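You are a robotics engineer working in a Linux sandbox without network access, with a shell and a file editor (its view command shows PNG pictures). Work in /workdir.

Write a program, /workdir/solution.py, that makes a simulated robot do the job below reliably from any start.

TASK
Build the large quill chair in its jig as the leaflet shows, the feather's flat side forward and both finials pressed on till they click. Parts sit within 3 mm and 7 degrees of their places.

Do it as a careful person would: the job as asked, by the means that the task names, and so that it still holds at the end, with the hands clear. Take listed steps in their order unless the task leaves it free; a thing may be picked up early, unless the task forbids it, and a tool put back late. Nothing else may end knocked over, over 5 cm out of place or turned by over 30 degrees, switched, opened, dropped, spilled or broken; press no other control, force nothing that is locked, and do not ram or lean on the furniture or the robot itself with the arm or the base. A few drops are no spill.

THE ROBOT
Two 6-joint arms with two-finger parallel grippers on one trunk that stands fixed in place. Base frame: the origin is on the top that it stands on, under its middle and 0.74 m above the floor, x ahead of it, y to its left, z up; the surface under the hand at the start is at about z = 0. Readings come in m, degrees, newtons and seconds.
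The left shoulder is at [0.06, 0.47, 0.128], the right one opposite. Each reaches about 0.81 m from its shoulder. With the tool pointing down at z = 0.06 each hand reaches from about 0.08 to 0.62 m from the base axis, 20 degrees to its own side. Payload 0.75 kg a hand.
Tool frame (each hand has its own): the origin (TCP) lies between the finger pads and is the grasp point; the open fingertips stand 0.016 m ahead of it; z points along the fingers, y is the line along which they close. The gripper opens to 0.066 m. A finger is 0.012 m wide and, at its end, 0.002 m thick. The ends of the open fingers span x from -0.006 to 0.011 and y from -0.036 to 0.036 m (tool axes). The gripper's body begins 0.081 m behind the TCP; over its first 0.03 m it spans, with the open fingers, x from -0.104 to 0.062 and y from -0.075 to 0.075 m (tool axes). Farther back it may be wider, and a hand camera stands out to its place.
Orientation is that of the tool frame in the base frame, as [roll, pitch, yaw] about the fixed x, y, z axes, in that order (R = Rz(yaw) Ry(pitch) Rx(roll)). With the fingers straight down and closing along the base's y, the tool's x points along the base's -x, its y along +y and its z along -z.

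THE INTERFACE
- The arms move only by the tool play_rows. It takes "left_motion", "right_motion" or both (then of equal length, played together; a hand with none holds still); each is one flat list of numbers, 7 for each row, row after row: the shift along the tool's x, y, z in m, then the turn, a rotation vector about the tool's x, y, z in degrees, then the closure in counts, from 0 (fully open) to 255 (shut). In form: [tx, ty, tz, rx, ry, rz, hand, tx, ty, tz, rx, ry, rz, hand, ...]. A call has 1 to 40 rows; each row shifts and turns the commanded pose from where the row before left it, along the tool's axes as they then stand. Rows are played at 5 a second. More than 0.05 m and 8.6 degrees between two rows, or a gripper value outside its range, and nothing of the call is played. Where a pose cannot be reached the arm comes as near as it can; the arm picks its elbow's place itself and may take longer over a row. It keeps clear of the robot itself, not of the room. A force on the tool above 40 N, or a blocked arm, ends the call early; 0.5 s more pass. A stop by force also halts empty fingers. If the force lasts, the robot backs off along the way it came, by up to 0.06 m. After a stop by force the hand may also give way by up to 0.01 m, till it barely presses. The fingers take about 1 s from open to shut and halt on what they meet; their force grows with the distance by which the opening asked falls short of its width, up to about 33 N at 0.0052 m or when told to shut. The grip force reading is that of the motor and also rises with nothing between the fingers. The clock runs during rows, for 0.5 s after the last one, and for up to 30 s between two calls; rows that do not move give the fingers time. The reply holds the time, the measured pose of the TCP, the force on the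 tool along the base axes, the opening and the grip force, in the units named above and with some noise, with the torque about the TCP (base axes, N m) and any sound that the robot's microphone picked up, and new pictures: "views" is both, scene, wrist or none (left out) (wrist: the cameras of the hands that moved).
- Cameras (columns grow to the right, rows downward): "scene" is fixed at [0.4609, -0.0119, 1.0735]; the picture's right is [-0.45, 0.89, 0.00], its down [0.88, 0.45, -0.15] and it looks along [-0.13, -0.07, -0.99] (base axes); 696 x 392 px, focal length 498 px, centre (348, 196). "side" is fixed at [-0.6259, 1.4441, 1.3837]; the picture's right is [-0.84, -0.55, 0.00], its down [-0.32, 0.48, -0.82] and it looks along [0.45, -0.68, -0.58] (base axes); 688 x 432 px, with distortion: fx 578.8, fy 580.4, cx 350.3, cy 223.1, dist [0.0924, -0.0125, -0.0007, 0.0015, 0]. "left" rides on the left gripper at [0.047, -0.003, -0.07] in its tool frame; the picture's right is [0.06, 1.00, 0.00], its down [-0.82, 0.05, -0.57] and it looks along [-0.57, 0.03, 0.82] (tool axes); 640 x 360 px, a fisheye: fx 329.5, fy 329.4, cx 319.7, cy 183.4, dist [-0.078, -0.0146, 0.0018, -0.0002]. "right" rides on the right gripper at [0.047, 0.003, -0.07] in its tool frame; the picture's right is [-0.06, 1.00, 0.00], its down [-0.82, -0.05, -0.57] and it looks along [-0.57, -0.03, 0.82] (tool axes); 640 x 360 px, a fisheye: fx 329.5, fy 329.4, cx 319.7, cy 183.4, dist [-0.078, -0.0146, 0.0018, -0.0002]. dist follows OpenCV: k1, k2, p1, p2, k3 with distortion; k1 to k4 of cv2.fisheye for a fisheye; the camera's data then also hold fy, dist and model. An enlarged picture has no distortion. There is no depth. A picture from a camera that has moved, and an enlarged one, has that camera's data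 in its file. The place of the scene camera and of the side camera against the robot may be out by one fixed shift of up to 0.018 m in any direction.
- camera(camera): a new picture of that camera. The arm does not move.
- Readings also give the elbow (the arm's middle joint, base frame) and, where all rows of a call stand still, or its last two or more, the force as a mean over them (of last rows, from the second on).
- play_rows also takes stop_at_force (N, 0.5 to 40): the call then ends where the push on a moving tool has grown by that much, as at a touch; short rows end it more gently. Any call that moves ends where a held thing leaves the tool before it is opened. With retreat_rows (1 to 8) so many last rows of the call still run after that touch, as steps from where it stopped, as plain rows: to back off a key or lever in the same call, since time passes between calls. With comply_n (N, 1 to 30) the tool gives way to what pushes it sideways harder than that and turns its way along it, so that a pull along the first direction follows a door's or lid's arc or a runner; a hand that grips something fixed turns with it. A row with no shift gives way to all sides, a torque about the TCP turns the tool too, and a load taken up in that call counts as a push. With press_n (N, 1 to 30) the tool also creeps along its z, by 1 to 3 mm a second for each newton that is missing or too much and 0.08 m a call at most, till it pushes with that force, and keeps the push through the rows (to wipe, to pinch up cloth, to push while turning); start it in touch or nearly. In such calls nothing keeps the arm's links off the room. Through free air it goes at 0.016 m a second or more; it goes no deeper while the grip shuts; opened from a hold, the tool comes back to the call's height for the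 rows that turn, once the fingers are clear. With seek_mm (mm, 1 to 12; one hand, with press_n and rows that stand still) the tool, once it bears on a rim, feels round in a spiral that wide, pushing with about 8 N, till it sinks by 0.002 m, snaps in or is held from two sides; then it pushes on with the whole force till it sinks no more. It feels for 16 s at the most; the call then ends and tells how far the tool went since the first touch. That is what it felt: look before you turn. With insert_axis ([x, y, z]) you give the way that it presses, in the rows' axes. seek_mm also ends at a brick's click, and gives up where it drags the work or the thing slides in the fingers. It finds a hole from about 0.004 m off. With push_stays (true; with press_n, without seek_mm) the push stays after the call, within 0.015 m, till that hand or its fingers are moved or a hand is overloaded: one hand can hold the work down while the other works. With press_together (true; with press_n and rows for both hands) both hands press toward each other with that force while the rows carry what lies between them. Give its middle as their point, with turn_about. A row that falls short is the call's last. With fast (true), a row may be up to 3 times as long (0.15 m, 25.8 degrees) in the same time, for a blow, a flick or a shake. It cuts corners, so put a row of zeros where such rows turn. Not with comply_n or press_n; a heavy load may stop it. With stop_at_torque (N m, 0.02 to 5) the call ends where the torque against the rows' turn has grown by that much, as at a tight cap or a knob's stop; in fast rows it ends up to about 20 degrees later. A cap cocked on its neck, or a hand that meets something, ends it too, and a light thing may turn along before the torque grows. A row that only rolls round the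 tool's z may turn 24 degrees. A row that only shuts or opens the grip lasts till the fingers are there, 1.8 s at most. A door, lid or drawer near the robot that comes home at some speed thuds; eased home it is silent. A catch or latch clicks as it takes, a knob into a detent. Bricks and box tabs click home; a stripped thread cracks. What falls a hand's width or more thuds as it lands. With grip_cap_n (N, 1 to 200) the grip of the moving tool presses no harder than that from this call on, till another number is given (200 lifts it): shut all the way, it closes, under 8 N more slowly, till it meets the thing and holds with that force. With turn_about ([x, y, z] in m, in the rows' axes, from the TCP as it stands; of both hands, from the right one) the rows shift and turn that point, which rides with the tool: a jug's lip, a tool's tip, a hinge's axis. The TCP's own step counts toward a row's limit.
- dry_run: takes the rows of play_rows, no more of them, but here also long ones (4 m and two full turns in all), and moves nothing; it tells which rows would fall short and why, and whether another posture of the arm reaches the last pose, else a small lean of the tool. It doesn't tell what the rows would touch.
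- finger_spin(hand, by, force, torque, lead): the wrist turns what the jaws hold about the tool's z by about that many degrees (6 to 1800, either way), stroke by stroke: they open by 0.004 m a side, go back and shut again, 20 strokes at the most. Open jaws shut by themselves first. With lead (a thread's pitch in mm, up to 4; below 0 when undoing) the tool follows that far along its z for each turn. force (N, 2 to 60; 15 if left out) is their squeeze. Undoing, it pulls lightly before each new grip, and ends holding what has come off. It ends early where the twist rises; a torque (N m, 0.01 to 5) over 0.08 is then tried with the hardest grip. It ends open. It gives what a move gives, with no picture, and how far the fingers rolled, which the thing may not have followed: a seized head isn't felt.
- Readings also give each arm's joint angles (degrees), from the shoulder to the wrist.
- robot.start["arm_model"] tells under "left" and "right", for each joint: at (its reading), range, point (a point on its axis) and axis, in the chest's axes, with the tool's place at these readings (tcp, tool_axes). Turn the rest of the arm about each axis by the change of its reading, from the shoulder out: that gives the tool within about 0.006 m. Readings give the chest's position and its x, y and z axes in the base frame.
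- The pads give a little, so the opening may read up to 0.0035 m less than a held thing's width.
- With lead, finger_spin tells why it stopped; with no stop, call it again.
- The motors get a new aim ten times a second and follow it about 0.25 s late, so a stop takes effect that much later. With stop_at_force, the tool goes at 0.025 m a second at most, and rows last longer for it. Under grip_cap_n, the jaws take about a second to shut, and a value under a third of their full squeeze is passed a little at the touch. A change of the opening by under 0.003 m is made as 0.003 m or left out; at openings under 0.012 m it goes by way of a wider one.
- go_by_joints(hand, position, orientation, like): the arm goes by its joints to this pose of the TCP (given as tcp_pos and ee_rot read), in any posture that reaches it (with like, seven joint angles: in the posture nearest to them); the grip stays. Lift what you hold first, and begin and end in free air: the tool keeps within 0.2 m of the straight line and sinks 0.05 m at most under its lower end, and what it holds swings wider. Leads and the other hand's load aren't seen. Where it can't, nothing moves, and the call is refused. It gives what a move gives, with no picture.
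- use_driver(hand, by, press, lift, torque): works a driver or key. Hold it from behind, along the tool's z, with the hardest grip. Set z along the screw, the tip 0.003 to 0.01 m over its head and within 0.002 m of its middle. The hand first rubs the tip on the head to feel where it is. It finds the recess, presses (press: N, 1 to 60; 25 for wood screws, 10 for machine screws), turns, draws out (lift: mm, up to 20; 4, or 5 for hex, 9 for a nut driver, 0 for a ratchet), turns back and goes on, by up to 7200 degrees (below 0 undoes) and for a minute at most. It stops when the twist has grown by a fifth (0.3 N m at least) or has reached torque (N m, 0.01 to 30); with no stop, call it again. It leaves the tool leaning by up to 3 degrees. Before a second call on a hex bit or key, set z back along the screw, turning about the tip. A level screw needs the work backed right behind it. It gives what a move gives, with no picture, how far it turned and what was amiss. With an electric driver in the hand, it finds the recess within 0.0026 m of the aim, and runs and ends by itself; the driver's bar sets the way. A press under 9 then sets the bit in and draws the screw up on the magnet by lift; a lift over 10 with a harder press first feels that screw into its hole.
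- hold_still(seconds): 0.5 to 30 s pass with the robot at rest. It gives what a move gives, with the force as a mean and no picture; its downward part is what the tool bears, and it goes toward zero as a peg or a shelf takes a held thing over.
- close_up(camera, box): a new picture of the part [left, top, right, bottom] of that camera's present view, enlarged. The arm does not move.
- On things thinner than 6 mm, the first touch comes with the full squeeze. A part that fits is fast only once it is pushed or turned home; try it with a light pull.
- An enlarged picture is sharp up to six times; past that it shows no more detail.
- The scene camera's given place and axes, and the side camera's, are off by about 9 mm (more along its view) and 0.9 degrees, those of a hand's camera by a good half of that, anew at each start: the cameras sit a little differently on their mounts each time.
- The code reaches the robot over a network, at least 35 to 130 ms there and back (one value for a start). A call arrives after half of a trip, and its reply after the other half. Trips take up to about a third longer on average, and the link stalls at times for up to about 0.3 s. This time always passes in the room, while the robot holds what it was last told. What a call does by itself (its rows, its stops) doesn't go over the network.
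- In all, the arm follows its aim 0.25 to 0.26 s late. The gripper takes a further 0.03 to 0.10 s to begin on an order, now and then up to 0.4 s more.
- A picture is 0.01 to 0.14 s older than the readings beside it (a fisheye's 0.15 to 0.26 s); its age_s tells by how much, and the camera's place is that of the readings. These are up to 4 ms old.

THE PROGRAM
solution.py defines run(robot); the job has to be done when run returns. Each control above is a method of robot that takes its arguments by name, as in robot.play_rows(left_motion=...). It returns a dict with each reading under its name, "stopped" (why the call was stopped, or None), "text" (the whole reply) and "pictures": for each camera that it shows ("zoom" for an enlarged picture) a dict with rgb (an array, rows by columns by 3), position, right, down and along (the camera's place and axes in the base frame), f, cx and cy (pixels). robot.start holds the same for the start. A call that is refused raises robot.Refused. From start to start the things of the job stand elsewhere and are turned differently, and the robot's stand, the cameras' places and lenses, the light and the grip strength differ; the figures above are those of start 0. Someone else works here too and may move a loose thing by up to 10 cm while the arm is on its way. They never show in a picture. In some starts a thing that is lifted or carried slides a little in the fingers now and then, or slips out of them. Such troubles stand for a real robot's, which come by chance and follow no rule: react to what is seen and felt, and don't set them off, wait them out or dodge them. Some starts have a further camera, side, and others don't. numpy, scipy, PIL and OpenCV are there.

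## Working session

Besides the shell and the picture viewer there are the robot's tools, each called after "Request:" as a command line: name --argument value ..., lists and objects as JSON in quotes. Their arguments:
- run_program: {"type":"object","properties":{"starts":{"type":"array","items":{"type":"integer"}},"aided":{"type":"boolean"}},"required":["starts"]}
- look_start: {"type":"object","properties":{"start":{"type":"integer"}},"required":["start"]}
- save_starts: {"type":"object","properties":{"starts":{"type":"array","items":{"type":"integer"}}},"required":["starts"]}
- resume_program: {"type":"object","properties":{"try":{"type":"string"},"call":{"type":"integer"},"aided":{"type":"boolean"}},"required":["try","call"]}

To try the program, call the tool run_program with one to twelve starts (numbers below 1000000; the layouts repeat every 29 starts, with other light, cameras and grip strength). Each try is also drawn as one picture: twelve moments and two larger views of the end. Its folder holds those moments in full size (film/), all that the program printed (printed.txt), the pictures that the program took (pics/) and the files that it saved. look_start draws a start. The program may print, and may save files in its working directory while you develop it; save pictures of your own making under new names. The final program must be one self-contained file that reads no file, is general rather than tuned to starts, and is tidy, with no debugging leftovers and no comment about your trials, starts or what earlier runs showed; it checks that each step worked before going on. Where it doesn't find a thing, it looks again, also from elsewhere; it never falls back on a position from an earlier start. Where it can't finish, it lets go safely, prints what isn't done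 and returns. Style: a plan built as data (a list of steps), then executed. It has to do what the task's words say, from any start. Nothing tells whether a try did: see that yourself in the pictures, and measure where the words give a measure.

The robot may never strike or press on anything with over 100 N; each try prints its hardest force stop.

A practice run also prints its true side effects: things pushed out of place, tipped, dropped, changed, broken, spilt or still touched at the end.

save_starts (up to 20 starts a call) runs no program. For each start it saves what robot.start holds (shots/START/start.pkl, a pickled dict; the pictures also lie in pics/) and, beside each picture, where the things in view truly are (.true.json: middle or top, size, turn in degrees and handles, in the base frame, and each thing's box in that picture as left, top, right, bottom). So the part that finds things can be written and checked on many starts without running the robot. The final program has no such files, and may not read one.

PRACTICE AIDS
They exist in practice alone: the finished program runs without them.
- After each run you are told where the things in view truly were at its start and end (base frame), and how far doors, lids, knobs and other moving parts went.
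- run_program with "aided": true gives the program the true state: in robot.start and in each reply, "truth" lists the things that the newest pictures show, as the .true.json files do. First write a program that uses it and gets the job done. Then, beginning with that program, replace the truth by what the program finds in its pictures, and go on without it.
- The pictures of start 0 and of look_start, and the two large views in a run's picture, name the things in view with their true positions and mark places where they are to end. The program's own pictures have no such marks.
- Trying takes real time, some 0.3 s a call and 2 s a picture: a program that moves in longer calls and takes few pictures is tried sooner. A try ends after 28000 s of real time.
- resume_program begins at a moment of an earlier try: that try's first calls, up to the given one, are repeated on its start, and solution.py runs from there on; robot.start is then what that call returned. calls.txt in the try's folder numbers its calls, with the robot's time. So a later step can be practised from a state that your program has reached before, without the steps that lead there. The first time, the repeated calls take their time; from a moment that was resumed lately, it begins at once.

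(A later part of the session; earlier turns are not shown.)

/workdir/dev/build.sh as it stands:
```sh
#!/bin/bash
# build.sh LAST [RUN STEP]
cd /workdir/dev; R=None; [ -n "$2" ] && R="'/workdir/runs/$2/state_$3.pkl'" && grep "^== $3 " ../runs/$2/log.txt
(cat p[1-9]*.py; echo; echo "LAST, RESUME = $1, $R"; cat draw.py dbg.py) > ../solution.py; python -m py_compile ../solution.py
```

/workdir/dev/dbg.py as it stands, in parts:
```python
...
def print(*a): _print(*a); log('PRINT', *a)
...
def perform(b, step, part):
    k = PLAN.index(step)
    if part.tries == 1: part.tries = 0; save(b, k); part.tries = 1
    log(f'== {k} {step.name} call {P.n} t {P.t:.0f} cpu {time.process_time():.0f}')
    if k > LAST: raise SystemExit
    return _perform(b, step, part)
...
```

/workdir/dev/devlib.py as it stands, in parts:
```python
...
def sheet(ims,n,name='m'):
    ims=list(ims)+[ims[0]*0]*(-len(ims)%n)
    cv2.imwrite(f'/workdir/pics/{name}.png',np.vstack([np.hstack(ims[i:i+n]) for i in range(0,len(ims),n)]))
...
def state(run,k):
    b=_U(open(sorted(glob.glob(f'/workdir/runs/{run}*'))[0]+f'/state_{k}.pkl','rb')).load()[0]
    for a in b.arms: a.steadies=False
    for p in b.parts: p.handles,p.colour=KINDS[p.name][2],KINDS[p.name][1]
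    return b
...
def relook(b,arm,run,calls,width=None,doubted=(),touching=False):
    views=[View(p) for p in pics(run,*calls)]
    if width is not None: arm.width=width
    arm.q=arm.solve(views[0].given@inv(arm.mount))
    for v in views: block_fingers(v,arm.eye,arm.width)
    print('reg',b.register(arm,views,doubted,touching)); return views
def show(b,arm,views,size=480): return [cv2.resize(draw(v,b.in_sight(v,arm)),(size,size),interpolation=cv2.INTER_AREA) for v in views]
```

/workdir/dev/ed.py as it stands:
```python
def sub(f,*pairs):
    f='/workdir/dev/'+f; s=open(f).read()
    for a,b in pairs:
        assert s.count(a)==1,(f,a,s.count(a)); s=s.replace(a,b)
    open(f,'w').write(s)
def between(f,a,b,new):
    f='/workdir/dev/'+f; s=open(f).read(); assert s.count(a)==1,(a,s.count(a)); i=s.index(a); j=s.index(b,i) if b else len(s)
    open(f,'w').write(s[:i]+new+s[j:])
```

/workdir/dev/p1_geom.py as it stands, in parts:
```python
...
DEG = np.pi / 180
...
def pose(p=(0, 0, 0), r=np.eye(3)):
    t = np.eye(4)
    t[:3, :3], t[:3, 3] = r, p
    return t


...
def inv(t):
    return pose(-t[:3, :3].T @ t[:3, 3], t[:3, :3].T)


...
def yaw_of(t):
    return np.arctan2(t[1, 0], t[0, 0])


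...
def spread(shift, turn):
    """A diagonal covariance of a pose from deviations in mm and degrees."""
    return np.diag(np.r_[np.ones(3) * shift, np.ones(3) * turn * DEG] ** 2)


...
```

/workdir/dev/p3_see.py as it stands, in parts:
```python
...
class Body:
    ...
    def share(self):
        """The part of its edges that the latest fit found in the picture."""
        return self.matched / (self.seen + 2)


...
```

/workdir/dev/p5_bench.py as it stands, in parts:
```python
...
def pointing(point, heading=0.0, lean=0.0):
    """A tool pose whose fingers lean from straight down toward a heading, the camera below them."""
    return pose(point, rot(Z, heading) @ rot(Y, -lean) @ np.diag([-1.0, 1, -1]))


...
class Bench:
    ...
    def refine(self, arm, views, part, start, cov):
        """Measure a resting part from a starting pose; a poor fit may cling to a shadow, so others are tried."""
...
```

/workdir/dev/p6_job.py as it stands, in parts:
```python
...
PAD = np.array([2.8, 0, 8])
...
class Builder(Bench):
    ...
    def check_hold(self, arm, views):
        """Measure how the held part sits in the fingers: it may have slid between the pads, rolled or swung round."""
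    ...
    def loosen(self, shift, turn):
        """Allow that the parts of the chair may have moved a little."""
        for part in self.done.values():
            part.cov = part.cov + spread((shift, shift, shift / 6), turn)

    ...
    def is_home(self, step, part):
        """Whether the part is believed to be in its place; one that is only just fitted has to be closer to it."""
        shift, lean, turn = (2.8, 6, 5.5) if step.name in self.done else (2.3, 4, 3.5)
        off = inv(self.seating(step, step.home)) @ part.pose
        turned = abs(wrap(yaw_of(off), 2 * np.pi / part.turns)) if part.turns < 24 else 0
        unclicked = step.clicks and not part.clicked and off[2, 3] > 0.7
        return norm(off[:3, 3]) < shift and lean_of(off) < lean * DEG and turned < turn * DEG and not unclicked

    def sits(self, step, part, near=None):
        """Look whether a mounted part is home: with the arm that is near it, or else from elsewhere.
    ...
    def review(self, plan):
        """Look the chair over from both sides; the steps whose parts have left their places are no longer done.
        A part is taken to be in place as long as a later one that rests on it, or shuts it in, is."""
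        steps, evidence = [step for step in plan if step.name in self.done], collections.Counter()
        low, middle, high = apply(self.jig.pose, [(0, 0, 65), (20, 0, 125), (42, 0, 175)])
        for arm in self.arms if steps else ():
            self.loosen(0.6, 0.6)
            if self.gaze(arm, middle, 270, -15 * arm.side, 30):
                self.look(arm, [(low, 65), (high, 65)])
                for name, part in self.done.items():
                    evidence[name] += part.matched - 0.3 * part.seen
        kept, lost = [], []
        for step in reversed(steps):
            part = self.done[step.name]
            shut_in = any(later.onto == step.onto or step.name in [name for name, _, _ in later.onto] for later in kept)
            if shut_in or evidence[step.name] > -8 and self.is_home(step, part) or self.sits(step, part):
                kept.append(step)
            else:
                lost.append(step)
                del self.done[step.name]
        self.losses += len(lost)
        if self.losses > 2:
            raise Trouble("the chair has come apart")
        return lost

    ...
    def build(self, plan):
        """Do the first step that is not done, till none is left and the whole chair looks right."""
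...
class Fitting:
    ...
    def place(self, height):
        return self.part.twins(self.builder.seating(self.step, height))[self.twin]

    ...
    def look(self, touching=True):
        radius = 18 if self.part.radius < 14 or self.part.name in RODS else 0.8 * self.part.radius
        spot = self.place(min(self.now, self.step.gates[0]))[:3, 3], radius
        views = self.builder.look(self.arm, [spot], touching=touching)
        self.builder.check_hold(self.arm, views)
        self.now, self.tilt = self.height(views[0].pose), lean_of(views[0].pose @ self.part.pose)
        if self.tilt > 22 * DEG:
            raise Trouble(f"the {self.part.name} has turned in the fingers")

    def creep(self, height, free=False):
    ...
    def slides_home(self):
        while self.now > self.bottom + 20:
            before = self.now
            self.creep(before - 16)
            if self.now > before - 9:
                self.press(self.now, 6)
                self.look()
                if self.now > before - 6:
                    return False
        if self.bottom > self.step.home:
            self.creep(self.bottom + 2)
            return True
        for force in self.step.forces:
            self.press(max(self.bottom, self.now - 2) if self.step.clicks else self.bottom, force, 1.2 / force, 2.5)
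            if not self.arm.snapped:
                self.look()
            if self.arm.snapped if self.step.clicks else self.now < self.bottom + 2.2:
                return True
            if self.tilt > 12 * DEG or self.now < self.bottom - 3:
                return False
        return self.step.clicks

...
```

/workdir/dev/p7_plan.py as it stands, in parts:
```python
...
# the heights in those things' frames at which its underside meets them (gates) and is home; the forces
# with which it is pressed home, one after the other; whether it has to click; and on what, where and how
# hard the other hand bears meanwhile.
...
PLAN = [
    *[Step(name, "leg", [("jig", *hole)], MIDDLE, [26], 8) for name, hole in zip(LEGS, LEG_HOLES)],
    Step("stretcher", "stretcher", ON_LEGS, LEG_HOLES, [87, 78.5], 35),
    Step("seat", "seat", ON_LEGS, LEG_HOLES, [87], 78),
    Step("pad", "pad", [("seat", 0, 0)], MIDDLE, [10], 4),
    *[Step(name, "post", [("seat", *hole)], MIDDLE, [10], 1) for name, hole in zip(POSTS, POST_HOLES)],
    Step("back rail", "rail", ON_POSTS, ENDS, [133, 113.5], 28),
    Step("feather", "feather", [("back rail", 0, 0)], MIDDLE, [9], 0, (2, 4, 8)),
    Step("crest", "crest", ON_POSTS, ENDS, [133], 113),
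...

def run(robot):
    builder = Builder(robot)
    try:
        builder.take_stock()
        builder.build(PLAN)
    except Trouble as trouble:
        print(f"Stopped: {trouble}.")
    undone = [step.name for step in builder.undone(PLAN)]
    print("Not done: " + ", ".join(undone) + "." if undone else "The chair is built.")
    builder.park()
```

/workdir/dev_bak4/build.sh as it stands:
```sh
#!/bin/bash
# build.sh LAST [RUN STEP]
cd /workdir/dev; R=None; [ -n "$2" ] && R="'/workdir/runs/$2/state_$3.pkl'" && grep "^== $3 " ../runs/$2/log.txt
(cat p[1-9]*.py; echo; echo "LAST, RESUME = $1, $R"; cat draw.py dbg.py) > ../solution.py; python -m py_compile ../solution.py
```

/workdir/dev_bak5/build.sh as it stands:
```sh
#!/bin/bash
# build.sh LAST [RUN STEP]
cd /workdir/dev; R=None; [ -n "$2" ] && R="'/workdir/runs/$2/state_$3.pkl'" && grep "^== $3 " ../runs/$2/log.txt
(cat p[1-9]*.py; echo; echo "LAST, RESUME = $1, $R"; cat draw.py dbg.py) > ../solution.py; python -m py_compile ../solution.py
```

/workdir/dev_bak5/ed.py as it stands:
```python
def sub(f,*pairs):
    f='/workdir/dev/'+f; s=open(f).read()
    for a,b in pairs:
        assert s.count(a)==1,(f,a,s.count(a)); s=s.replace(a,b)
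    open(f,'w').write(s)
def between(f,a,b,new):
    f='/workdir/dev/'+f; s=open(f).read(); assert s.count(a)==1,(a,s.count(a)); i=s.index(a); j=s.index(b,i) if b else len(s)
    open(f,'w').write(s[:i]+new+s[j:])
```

```bash
cd /workdir/dev; cat > e.py <<'EOF'
from ed import *
sub('p6_job.py',('''        self.builder.check_hold(self.arm, views)
        self.now, self.tilt''','''        self.builder.check_hold(self.arm, views)
        if self.step.steadied and not touching:
            target = self.builder.done[self.step.onto[0][0]]
            self.builder.refine(self.arm, views, target, target.pose, spread((2, 2, 0.3), 1))
        self.now, self.tilt'''),
('''        if self.bottom > self.step.home:
''','''        if self.bottom > self.step.home or not self.step.forces:
'''),
('''        """Whether the part is believed to be in its place; one that is only just fitted has to be closer to it."""
        shift, lean, turn = (2.8, 6, 5.5) if step.name in self.done else (2.3, 4, 3.5)
''','''        """Whether the part is believed to be in its place. A finial makes the chair top-heavy, so from the
        first one on, only a misfit near the limit is worth touching."""
        shift, lean, turn = (2.8, 6, 6) if any(p.clicked for p in self.parts) else (2.3, 4, 3.5)
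'''),
('''            if shut_in or evidence[step.name] > -8 and self.is_home(step, part) or self.sits(step, part):
''','''            plain = part.name != "feather" and evidence[step.name] > -8 and self.is_home(step, part)
            if shut_in or plain or self.sits(step, part):
'''))
sub('p7_plan.py',('[9], 0, (2, 4, 8)),','[9], 0, ()),'),
('''        builder.build(PLAN)
''','''        for stage in STAGES:
            builder.build(stage)
'''),
('''

def run(robot):''','''# The chair is looked over at the end of each stage: before the finials lock it, and when it is finished.
STAGES = [PLAN[:-2], PLAN]


def run(robot):'''),
('''# with which it is pressed home, one after the other; whether''','''# with which it is pressed home, one after the other (none: it drops home); whether'''))
EOF
python e.py; cat > t13.py <<'EOF'
from devlib import *
ims=[]
for run,k,prun,calls,head in (('047_start150865',12,'048',(454,455),75),('047_start118953',12,'047_start118953',(445,446),75),('047_start118953',13,'047_start118953',(507,508),60),('047_start214728',12,'047_start214728',(436,437),75)):
    b=state(run,k); R=b.arms[1]; part=[p for p in b.parts if p.name=='finial'][k-12]
    hold=pointing((0,0,12.6),head*DEG,50*DEG)@pose(-PAD); b.loosen(1.5,1)
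    part.anchor=part.pose=inv(hold@R.eye); part.rides=True; R.held=part
    views=relook(b,R,prun,calls,13.2); b.check_hold(R,views)
    c=b.done['crest']; print(c.share(),c.seen,c.pose[:3,3],yaw_of(c.pose)/DEG); ims+=show(b,R,views,380)[1:]
    t=time.time(); b.refine(R,views,c,c.pose,spread((2,2,.3),1)); print('  ->',c.share(),c.seen,c.pose[:3,3],yaw_of(c.pose)/DEG,time.time()-t); ims+=show(b,R,views,380)[1:]
sheet(ims,4)
EOF
python t13.py
```

```text
reg True
0.48267606522901674 241 [  7.56   1.92 209.99] 2.719622411975416
  -> 0.7970364569473842 242 [  5.82   2.92 209.85] 0.20404880038296747 0.02492499351501465
reg True
0.8555267812286889 237 [  7.13   2.53 209.02] 0.24480958656152693
  -> 0.8501329465911016 238 [  7.13   2.9  209.02] 0.14801800145741587 0.025435924530029297
reg True
0.9186591450928717 409 [  6.99   1.53 209.21] 0.4561652411278941
  -> 0.9186134168801144 410 [  6.98   1.52 209.23] 0.472716629514322 0.031732797622680664
reg True
0.8693850738614204 243 [  6.63   2.04 209.7 ] 0.1096154542455941
  -> 0.8658246843682232 242 [  6.61   2.45 209.65] 0.01863931742966958 0.024064302444458008
```

View /workdir/pics/m.png

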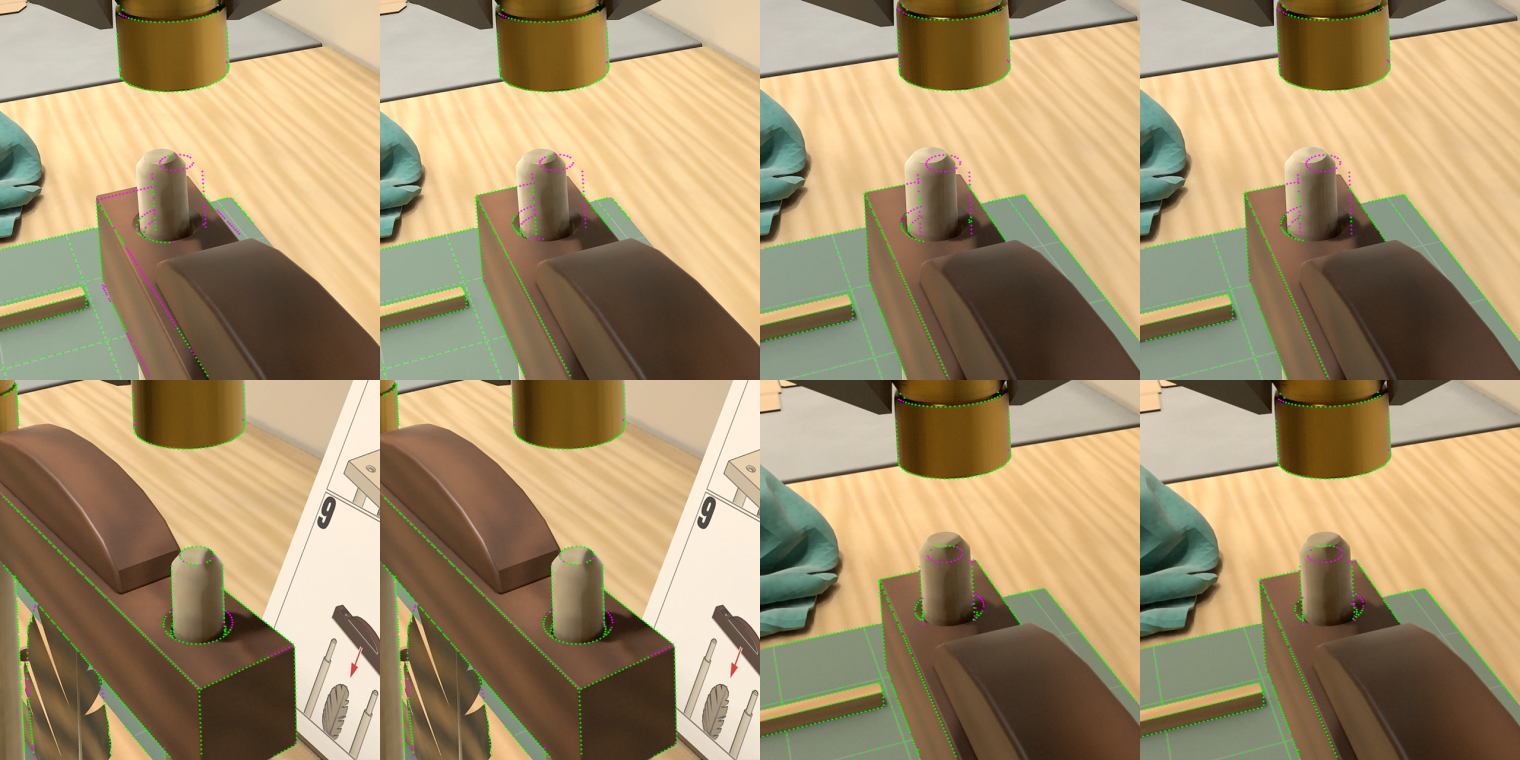

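```bash
cd /workdir/dev; sed -i 's/if part.tries == 1: part.tries = 0; save(b, k); part.tries = 1/if part.tries == 1: part.tries = 0; save(b, k); part.tries = 1/' dbg.py; ./build.sh 99
```

```text
(no output)
```

Request:
run_program --starts '[246650,278580,310514,342446]'

```text
start 246650: the program ran to its end; ended at 1036 s after 503 calls; force stops 0; side effects: none; picture: runs/049_start246650/film.png
truly, at the start (base frame, m): swan quill leg middle [0.455, 0.17, 0.054], turned -90.0 degrees; swan quill leg middle [0.455, 0.122, 0.054], turned -90.0 degrees; swan quill leg middle [0.455, 0.074, 0.054], turned -90.0 degrees; swan quill leg middle [0.455, 0.026, 0.054], turned -90.0 degrees; quill stretcher frame middle [0.35, 0.035, 0.023], turned -90.0 degrees; maple seat frame middle [0.288, 0.184, 0.022], turned 60.0 degrees; long quill post middle [0.465, -0.286, 0.08], turned -90.0 degrees; long quill post middle [0.465, -0.398, 0.08], turned -90.0 degrees; maple back rail middle [0.38, -0.3, 0.023], turned -90.0 degrees; feather splat middle [0.465, -0.339, 0.055], turned -90.0 degrees; arched crest rail middle [0.485, -0.199, 0.02], turned 80.0 degrees; drop-in seat pad middle [0.285, -0.497, 0.019], turned 55.0 degrees; brass finial middle [0.327, -0.406, 0.017], turned -71.0 degrees; brass finial middle [0.411, -0.399, 0.017], turned -67.0 degrees; weighted chair jig middle [0.325, -0.13, 0.023], turned -90.0 degrees; chair job board middle [0.36, -0.13, 0.014], turned -90.0 degrees
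truly, at the end (base frame, m): swan quill leg middle [0.351, -0.16, 0.061], turned -165.0 degrees; swan quill leg middle [0.297, -0.159, 0.061], turned -106.0 degrees; swan quill leg middle [0.351, -0.095, 0.061], turned -110.0 degrees; swan quill leg middle [0.297, -0.095, 0.061], turned -109.0 degrees; quill stretcher frame middle [0.324, -0.128, 0.057], turned -90.0 degrees; maple seat frame middle [0.329, -0.127, 0.101], turned -90.0 degrees; long quill post middle [0.366, -0.091, 0.163], turned -65.0 degrees; long quill post middle [0.365, -0.163, 0.163], turned -63.0 degrees; maple back rail middle [0.365, -0.128, 0.129], turned -90.0 degrees; feather splat middle [0.366, -0.125, 0.166], turned -92.0 degrees; arched crest rail middle [0.365, -0.127, 0.22], turned 89.0 degrees; drop-in seat pad middle [0.323, -0.127, 0.109], turned 180.0 degrees; brass finial middle [0.365, -0.163, 0.232], turned 96.0 degrees; brass finial middle [0.366, -0.092, 0.232], turned -115.0 degrees; teal t-shirt middle [0.303, 0.395, 0.034], its own corners (two of the hem, then the upper outer ends) [[0.372, 0.395, 0.002], [0.316, 0.395, 0.001], [0.275, 0.489, 0.001], [0.362, 0.313, 0.005]], the middle of its top edge [0.212, 0.4, 0.002], 21% lying open; yellow duster middle [0.384, -0.645, 0.016], its own corners [[0.398, -0.672, 0.001], [0.309, -0.639, 0.001], [0.392, -0.696, 0.021], [0.52, -0.68, 0.001]], 28% lying open
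The chair is built.

start 278580: the program ran to its end; ended at 1148 s after 544 calls; force stops 0; side effects: none; picture: runs/049_start278580/film.png
truly, at the start (base frame, m): swan quill leg middle [0.455, 0.32, 0.054], turned -90.0 degrees; swan quill leg middle [0.455, 0.272, 0.054], turned -90.0 degrees; swan quill leg middle [0.455, 0.224, 0.054], turned -90.0 degrees; swan quill leg middle [0.455, 0.176, 0.054], turned -90.0 degrees; quill stretcher frame middle [0.35, 0.185, 0.023], turned -90.0 degrees; maple seat frame middle [0.331, 0.306, 0.023], turned -112.0 degrees; long quill post middle [0.465, -0.136, 0.08], turned -90.0 degrees; long quill post middle [0.465, -0.248, 0.08], turned -90.0 degrees; maple back rail middle [0.38, -0.15, 0.023], turned -90.0 degrees; feather splat middle [0.465, -0.189, 0.055], turned -90.0 degrees; arched crest rail middle [0.33, -0.15, 0.028], turned -90.0 degrees; drop-in seat pad middle [0.317, -0.278, 0.019], turned -18.0 degrees; brass finial middle [0.415, -0.304, 0.017], turned -148.0 degrees; brass finial middle [0.385, -0.293, 0.017], turned 3.0 degrees; weighted chair jig middle [0.325, 0.02, 0.023], turned -90.0 degrees; chair job board middle [0.36, 0.02, 0.014], turned -90.0 degrees
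truly, at the end (base frame, m): swan quill leg middle [0.352, -0.012, 0.061], turned -138.0 degrees; swan quill leg middle [0.298, -0.012, 0.061], turned -119.0 degrees; swan quill leg middle [0.352, 0.052, 0.061], turned -120.0 degrees; swan quill leg middle [0.298, 0.052, 0.061], turned -118.0 degrees; quill stretcher frame middle [0.325, 0.02, 0.057], turned -90.0 degrees; maple seat frame middle [0.33, 0.021, 0.101], turned -90.0 degrees; long quill post middle [0.366, 0.057, 0.163], turned -12.0 degrees; long quill post middle [0.367, -0.016, 0.163], turned -50.0 degrees; maple back rail middle [0.367, 0.021, 0.129], turned -90.0 degrees; feather splat middle [0.367, 0.024, 0.166], turned -90.0 degrees; arched crest rail middle [0.367, 0.02, 0.22], turned -90.0 degrees; drop-in seat pad middle [0.324, 0.021, 0.109], turned 90.0 degrees; brass finial middle [0.366, 0.057, 0.232], turned -117.0 degrees; brass finial middle [0.367, -0.016, 0.232], turned -132.0 degrees; teal t-shirt middle [0.304, 0.545, 0.034], its own corners (two of the hem, then the upper outer ends) [[0.373, 0.545, 0.002], [0.316, 0.545, 0.001], [0.275, 0.639, 0.001], [0.363, 0.463, 0.005]], the middle of its top edge [0.213, 0.55, 0.002], 21% lying open; yellow duster middle [0.384, -0.495, 0.015], its own corners [[0.398, -0.523, 0.001], [0.309, -0.489, 0.001], [0.39, -0.546, 0.02], [0.52, -0.529, 0.001]], 28% lying open
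The chair is built.

start 310514: the program ran to its end; ended at 1556 s after 723 calls; force stops 0; side effects: none; picture: runs/049_start310514/film.png
truly, at the start (base frame, m): swan quill leg middle [0.455, 0.17, 0.054], turned -90.0 degrees; swan quill leg middle [0.455, 0.122, 0.054], turned -90.0 degrees; swan quill leg middle [0.455, 0.074, 0.054], turned -90.0 degrees; swan quill leg middle [0.455, 0.026, 0.054], turned -90.0 degrees; quill stretcher frame middle [0.35, 0.035, 0.023], turned -90.0 degrees; maple seat frame middle [0.29, 0.18, 0.022], turned -160.0 degrees; long quill post middle [0.465, -0.286, 0.08], turned -90.0 degrees; long quill post middle [0.465, -0.398, 0.08], turned -90.0 degrees; maple back rail middle [0.38, -0.3, 0.023], turned -90.0 degrees; feather splat middle [0.465, -0.339, 0.055], turned -90.0 degrees; arched crest rail middle [0.441, -0.084, 0.02], turned 112.0 degrees; drop-in seat pad middle [0.435, -0.505, 0.019], turned -112.0 degrees; brass finial middle [0.328, -0.468, 0.017], turned 112.0 degrees; brass finial middle [0.33, -0.559, 0.007], turned -136.0 degrees; weighted chair jig middle [0.325, -0.13, 0.023], turned -90.0 degrees; chair job board middle [0.36, -0.13, 0.014], turned -90.0 degrees
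truly, at the end (base frame, m): swan quill leg middle [0.351, -0.161, 0.061], turned -93.0 degrees; swan quill leg middle [0.297, -0.161, 0.061], turned -120.0 degrees; swan quill leg middle [0.351, -0.097, 0.061], turned -105.0 degrees; swan quill leg middle [0.297, -0.097, 0.061], turned -103.0 degrees; quill stretcher frame middle [0.325, -0.129, 0.057], turned -90.0 degrees; maple seat frame middle [0.329, -0.129, 0.101], turned -90.0 degrees; long quill post middle [0.366, -0.092, 0.163], turned -51.0 degrees; long quill post middle [0.366, -0.165, 0.163], turned -80.0 degrees; maple back rail middle [0.366, -0.129, 0.129], turned -90.0 degrees; feather splat middle [0.366, -0.126, 0.166], turned -89.0 degrees; arched crest rail middle [0.366, -0.129, 0.22], turned 90.0 degrees; drop-in seat pad middle [0.324, -0.128, 0.109], turned 0.0 degrees; brass finial middle [0.366, -0.165, 0.232], turned -146.0 degrees; brass finial middle [0.366, -0.092, 0.232], turned 126.0 degrees; teal t-shirt middle [0.303, 0.395, 0.034], its own corners (two of the hem, then the upper outer ends) [[0.372, 0.395, 0.002], [0.316, 0.395, 0.001], [0.275, 0.489, 0.001], [0.362, 0.313, 0.005]], the middle of its top edge [0.212, 0.4, 0.002], 21% lying open; yellow duster middle [0.384, -0.645, 0.016], its own corners [[0.398, -0.672, 0.001], [0.309, -0.639, 0.001], [0.392, -0.696, 0.021], [0.52, -0.68, 0.001]], 28% lying open
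crest: the crest is not to be found
The chair is built.

start 342446: the program ran to its end; ended at 1238 s after 606 calls; force stops 0; side effects: none; picture: runs/049_start342446/film.png
truly, at the start (base frame, m): swan quill leg middle [0.455, 0.32, 0.054], turned -90.0 degrees; swan quill leg middle [0.455, 0.272, 0.054], turned -90.0 degrees; swan quill leg middle [0.455, 0.224, 0.054], turned -90.0 degrees; swan quill leg middle [0.455, 0.176, 0.054], turned -90.0 degrees; quill stretcher frame middle [0.35, 0.185, 0.023], turned -90.0 degrees; maple seat frame middle [0.364, 0.304, 0.023], turned 149.0 degrees; long quill post middle [0.465, -0.136, 0.08], turned -90.0 degrees; long quill post middle [0.465, -0.248, 0.08], turned -90.0 degrees; maple back rail middle [0.38, -0.15, 0.023], turned -90.0 degrees; feather splat middle [0.465, -0.189, 0.055], turned -90.0 degrees; arched crest rail middle [0.347, -0.127, 0.028], turned 94.0 degrees; drop-in seat pad middle [0.287, -0.27, 0.019], turned -25.0 degrees; brass finial middle [0.424, -0.33, 0.017], turned -91.0 degrees; brass finial middle [0.319, -0.378, 0.017], turned 98.0 degrees; weighted chair jig middle [0.325, 0.02, 0.023], turned -90.0 degrees; chair job board middle [0.36, 0.02, 0.014], turned -90.0 degrees
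truly, at the end (base frame, m): swan quill leg middle [0.352, -0.012, 0.061], turned -118.0 degrees; swan quill leg middle [0.298, -0.011, 0.061], turned -124.0 degrees; swan quill leg middle [0.352, 0.053, 0.061], turned -121.0 degrees; swan quill leg middle [0.298, 0.053, 0.061], turned -105.0 degrees; quill stretcher frame middle [0.325, 0.02, 0.057], turned -90.0 degrees; maple seat frame middle [0.33, 0.021, 0.101], turned -90.0 degrees; long quill post middle [0.367, 0.057, 0.163], turned -56.0 degrees; long quill post middle [0.367, -0.015, 0.163], turned -28.0 degrees; maple back rail middle [0.367, 0.021, 0.129], turned -90.0 degrees; feather splat middle [0.367, 0.025, 0.166], turned -91.0 degrees; arched crest rail middle [0.367, 0.021, 0.22], turned 91.0 degrees; drop-in seat pad middle [0.324, 0.021, 0.109], turned 0.0 degrees; brass finial middle [0.367, -0.015, 0.232], turned -127.0 degrees; brass finial middle [0.367, 0.057, 0.232], turned -116.0 degrees; teal t-shirt middle [0.303, 0.545, 0.034], its own corners (two of the hem, then the upper outer ends) [[0.372, 0.545, 0.002], [0.316, 0.545, 0.001], [0.275, 0.639, 0.001], [0.362, 0.463, 0.005]], the middle of its top edge [0.212, 0.55, 0.002], 21% lying open; yellow duster middle [0.384, -0.495, 0.016], its own corners [[0.398, -0.522, 0.001], [0.309, -0.489, 0.001], [0.392, -0.546, 0.021], [0.52, -0.53, 0.001]], 28% lying open
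The chair is built.
```

```bash
cd /workdir/dev; ls; wc -l p[1-7]*.py; cat sum.sh; cat build.sh; ls /workdir; ls /workdir/tries 2>/dev/null | tail -12
```

```text
build.sh
dbg.py
devlib.py
draw.py
e.py
ed.py
lay.py
o1.txt
o2.txt
old
p1_geom.py
p2_arm.py
p3_see.py
p4_parts.py
p5_bench.py
p6_job.py
p7_plan.py
sum.sh
t1.py
t10.py
t11.py
t12.py
t13.py
t2.py
t3.py
t4.py
t5.py
t6.py
t7.py
t8.py
t9.py
vs.py
   224 p1_geom.py
   275 p2_arm.py
   287 p3_see.py
   151 p4_parts.py
   438 p5_bench.py
   657 p6_job.py
    39 p7_plan.py
  2071 total
for r in ../runs/$1*; do echo "$(basename $r): $(grep '^==' $r/log.txt | awk '{printf "%s:%s ",$2,$(NF-2)}') $(grep 'end call' $r/log.txt)"; grep -nE "PRINT|regrip|sits False|review \[.[a-z]|^[A-Za-z<>_.]*(Error|Trouble)|!!|FAIL|choose none" $r/log.txt | cut -c1-150 | head -${2:-8}; done
#!/bin/bash
# build.sh LAST [RUN STEP]
cd /workdir/dev; R=None; [ -n "$2" ] && R="'/workdir/runs/$2/state_$3.pkl'" && grep "^== $3 " ../runs/$2/log.txt
(cat p[1-9]*.py; echo; echo "LAST, RESUME = $1, $R"; cat draw.py dbg.py) > ../solution.py; python -m py_compile ../solution.py
__pycache__
dev
dev_bak1
dev_bak2
dev_bak3
dev_bak4
dev_bak5
pics
runs
shots
solution.py
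start0
tab.py
tab.txt
```

```bash
cd /workdir/dev; bash sum.sh 049 2>&1 | cut -c1-220 | head -150
```

```text
049_start246650: 0:79 1:162 2:216 3:262 4:309 5:377 6:446 7:511 8:561 9:609 10:684 11:739 99:822 12:822 13:908 99:1029  end call 503 t 1035.50 cpu 166.35
369:   !! None snap
403:   !! None snap
432:PRINT The chair is built.
049_start278580: 0:81 1:161 2:210 3:262 4:309 5:374 6:436 7:496 8:545 9:603 10:682 11:745 99:846 12:846 13:988 99:1140  end call 544 t 1148.20 cpu 152.23
397:   !! None snap
442:   !! None snap
471:PRINT The chair is built.
049_start310514: 0:81 1:192 2:246 3:303 4:354 5:429 6:512 7:574 8:624 9:673 10:820 11:875 99:1064 11:1064 99:1308 12:1308 13:1415 99:1549  end call 723 t 1556.40 cpu 220.01
365:PRINT crest: the crest is not to be found
498:   !! None snap
537:   !! None snap
566:PRINT The chair is built.
049_start342446: 0:81 1:164 2:213 3:261 4:308 5:377 6:453 7:511 8:559 9:610 10:688 10:747 11:797 99:931 10:931 99:1002 12:1003 13:1093 99:1230  end call 606 t 1238.20 cpu 159.01
311:  sits False [ 0.2  0.2  0.4 -0.9 -0.6 -4.8] sd 0.4
315:  sits False [ 0.2  0.2  0.2  0.1  0.2 -4.7] sd 0.5
326:  did regrip
389:  sits False [-0.1 -0.  -0.  -0.4 -0.2 -5.6] sd 0.4
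390:== 99 review ['feather'] call 471 t 931 cpu 128
405:  sits False [-0.1 -0.   0.  -0.4 -0.2 -5.7] sd 0.4
415:  did regrip
469:   !! None snap
```

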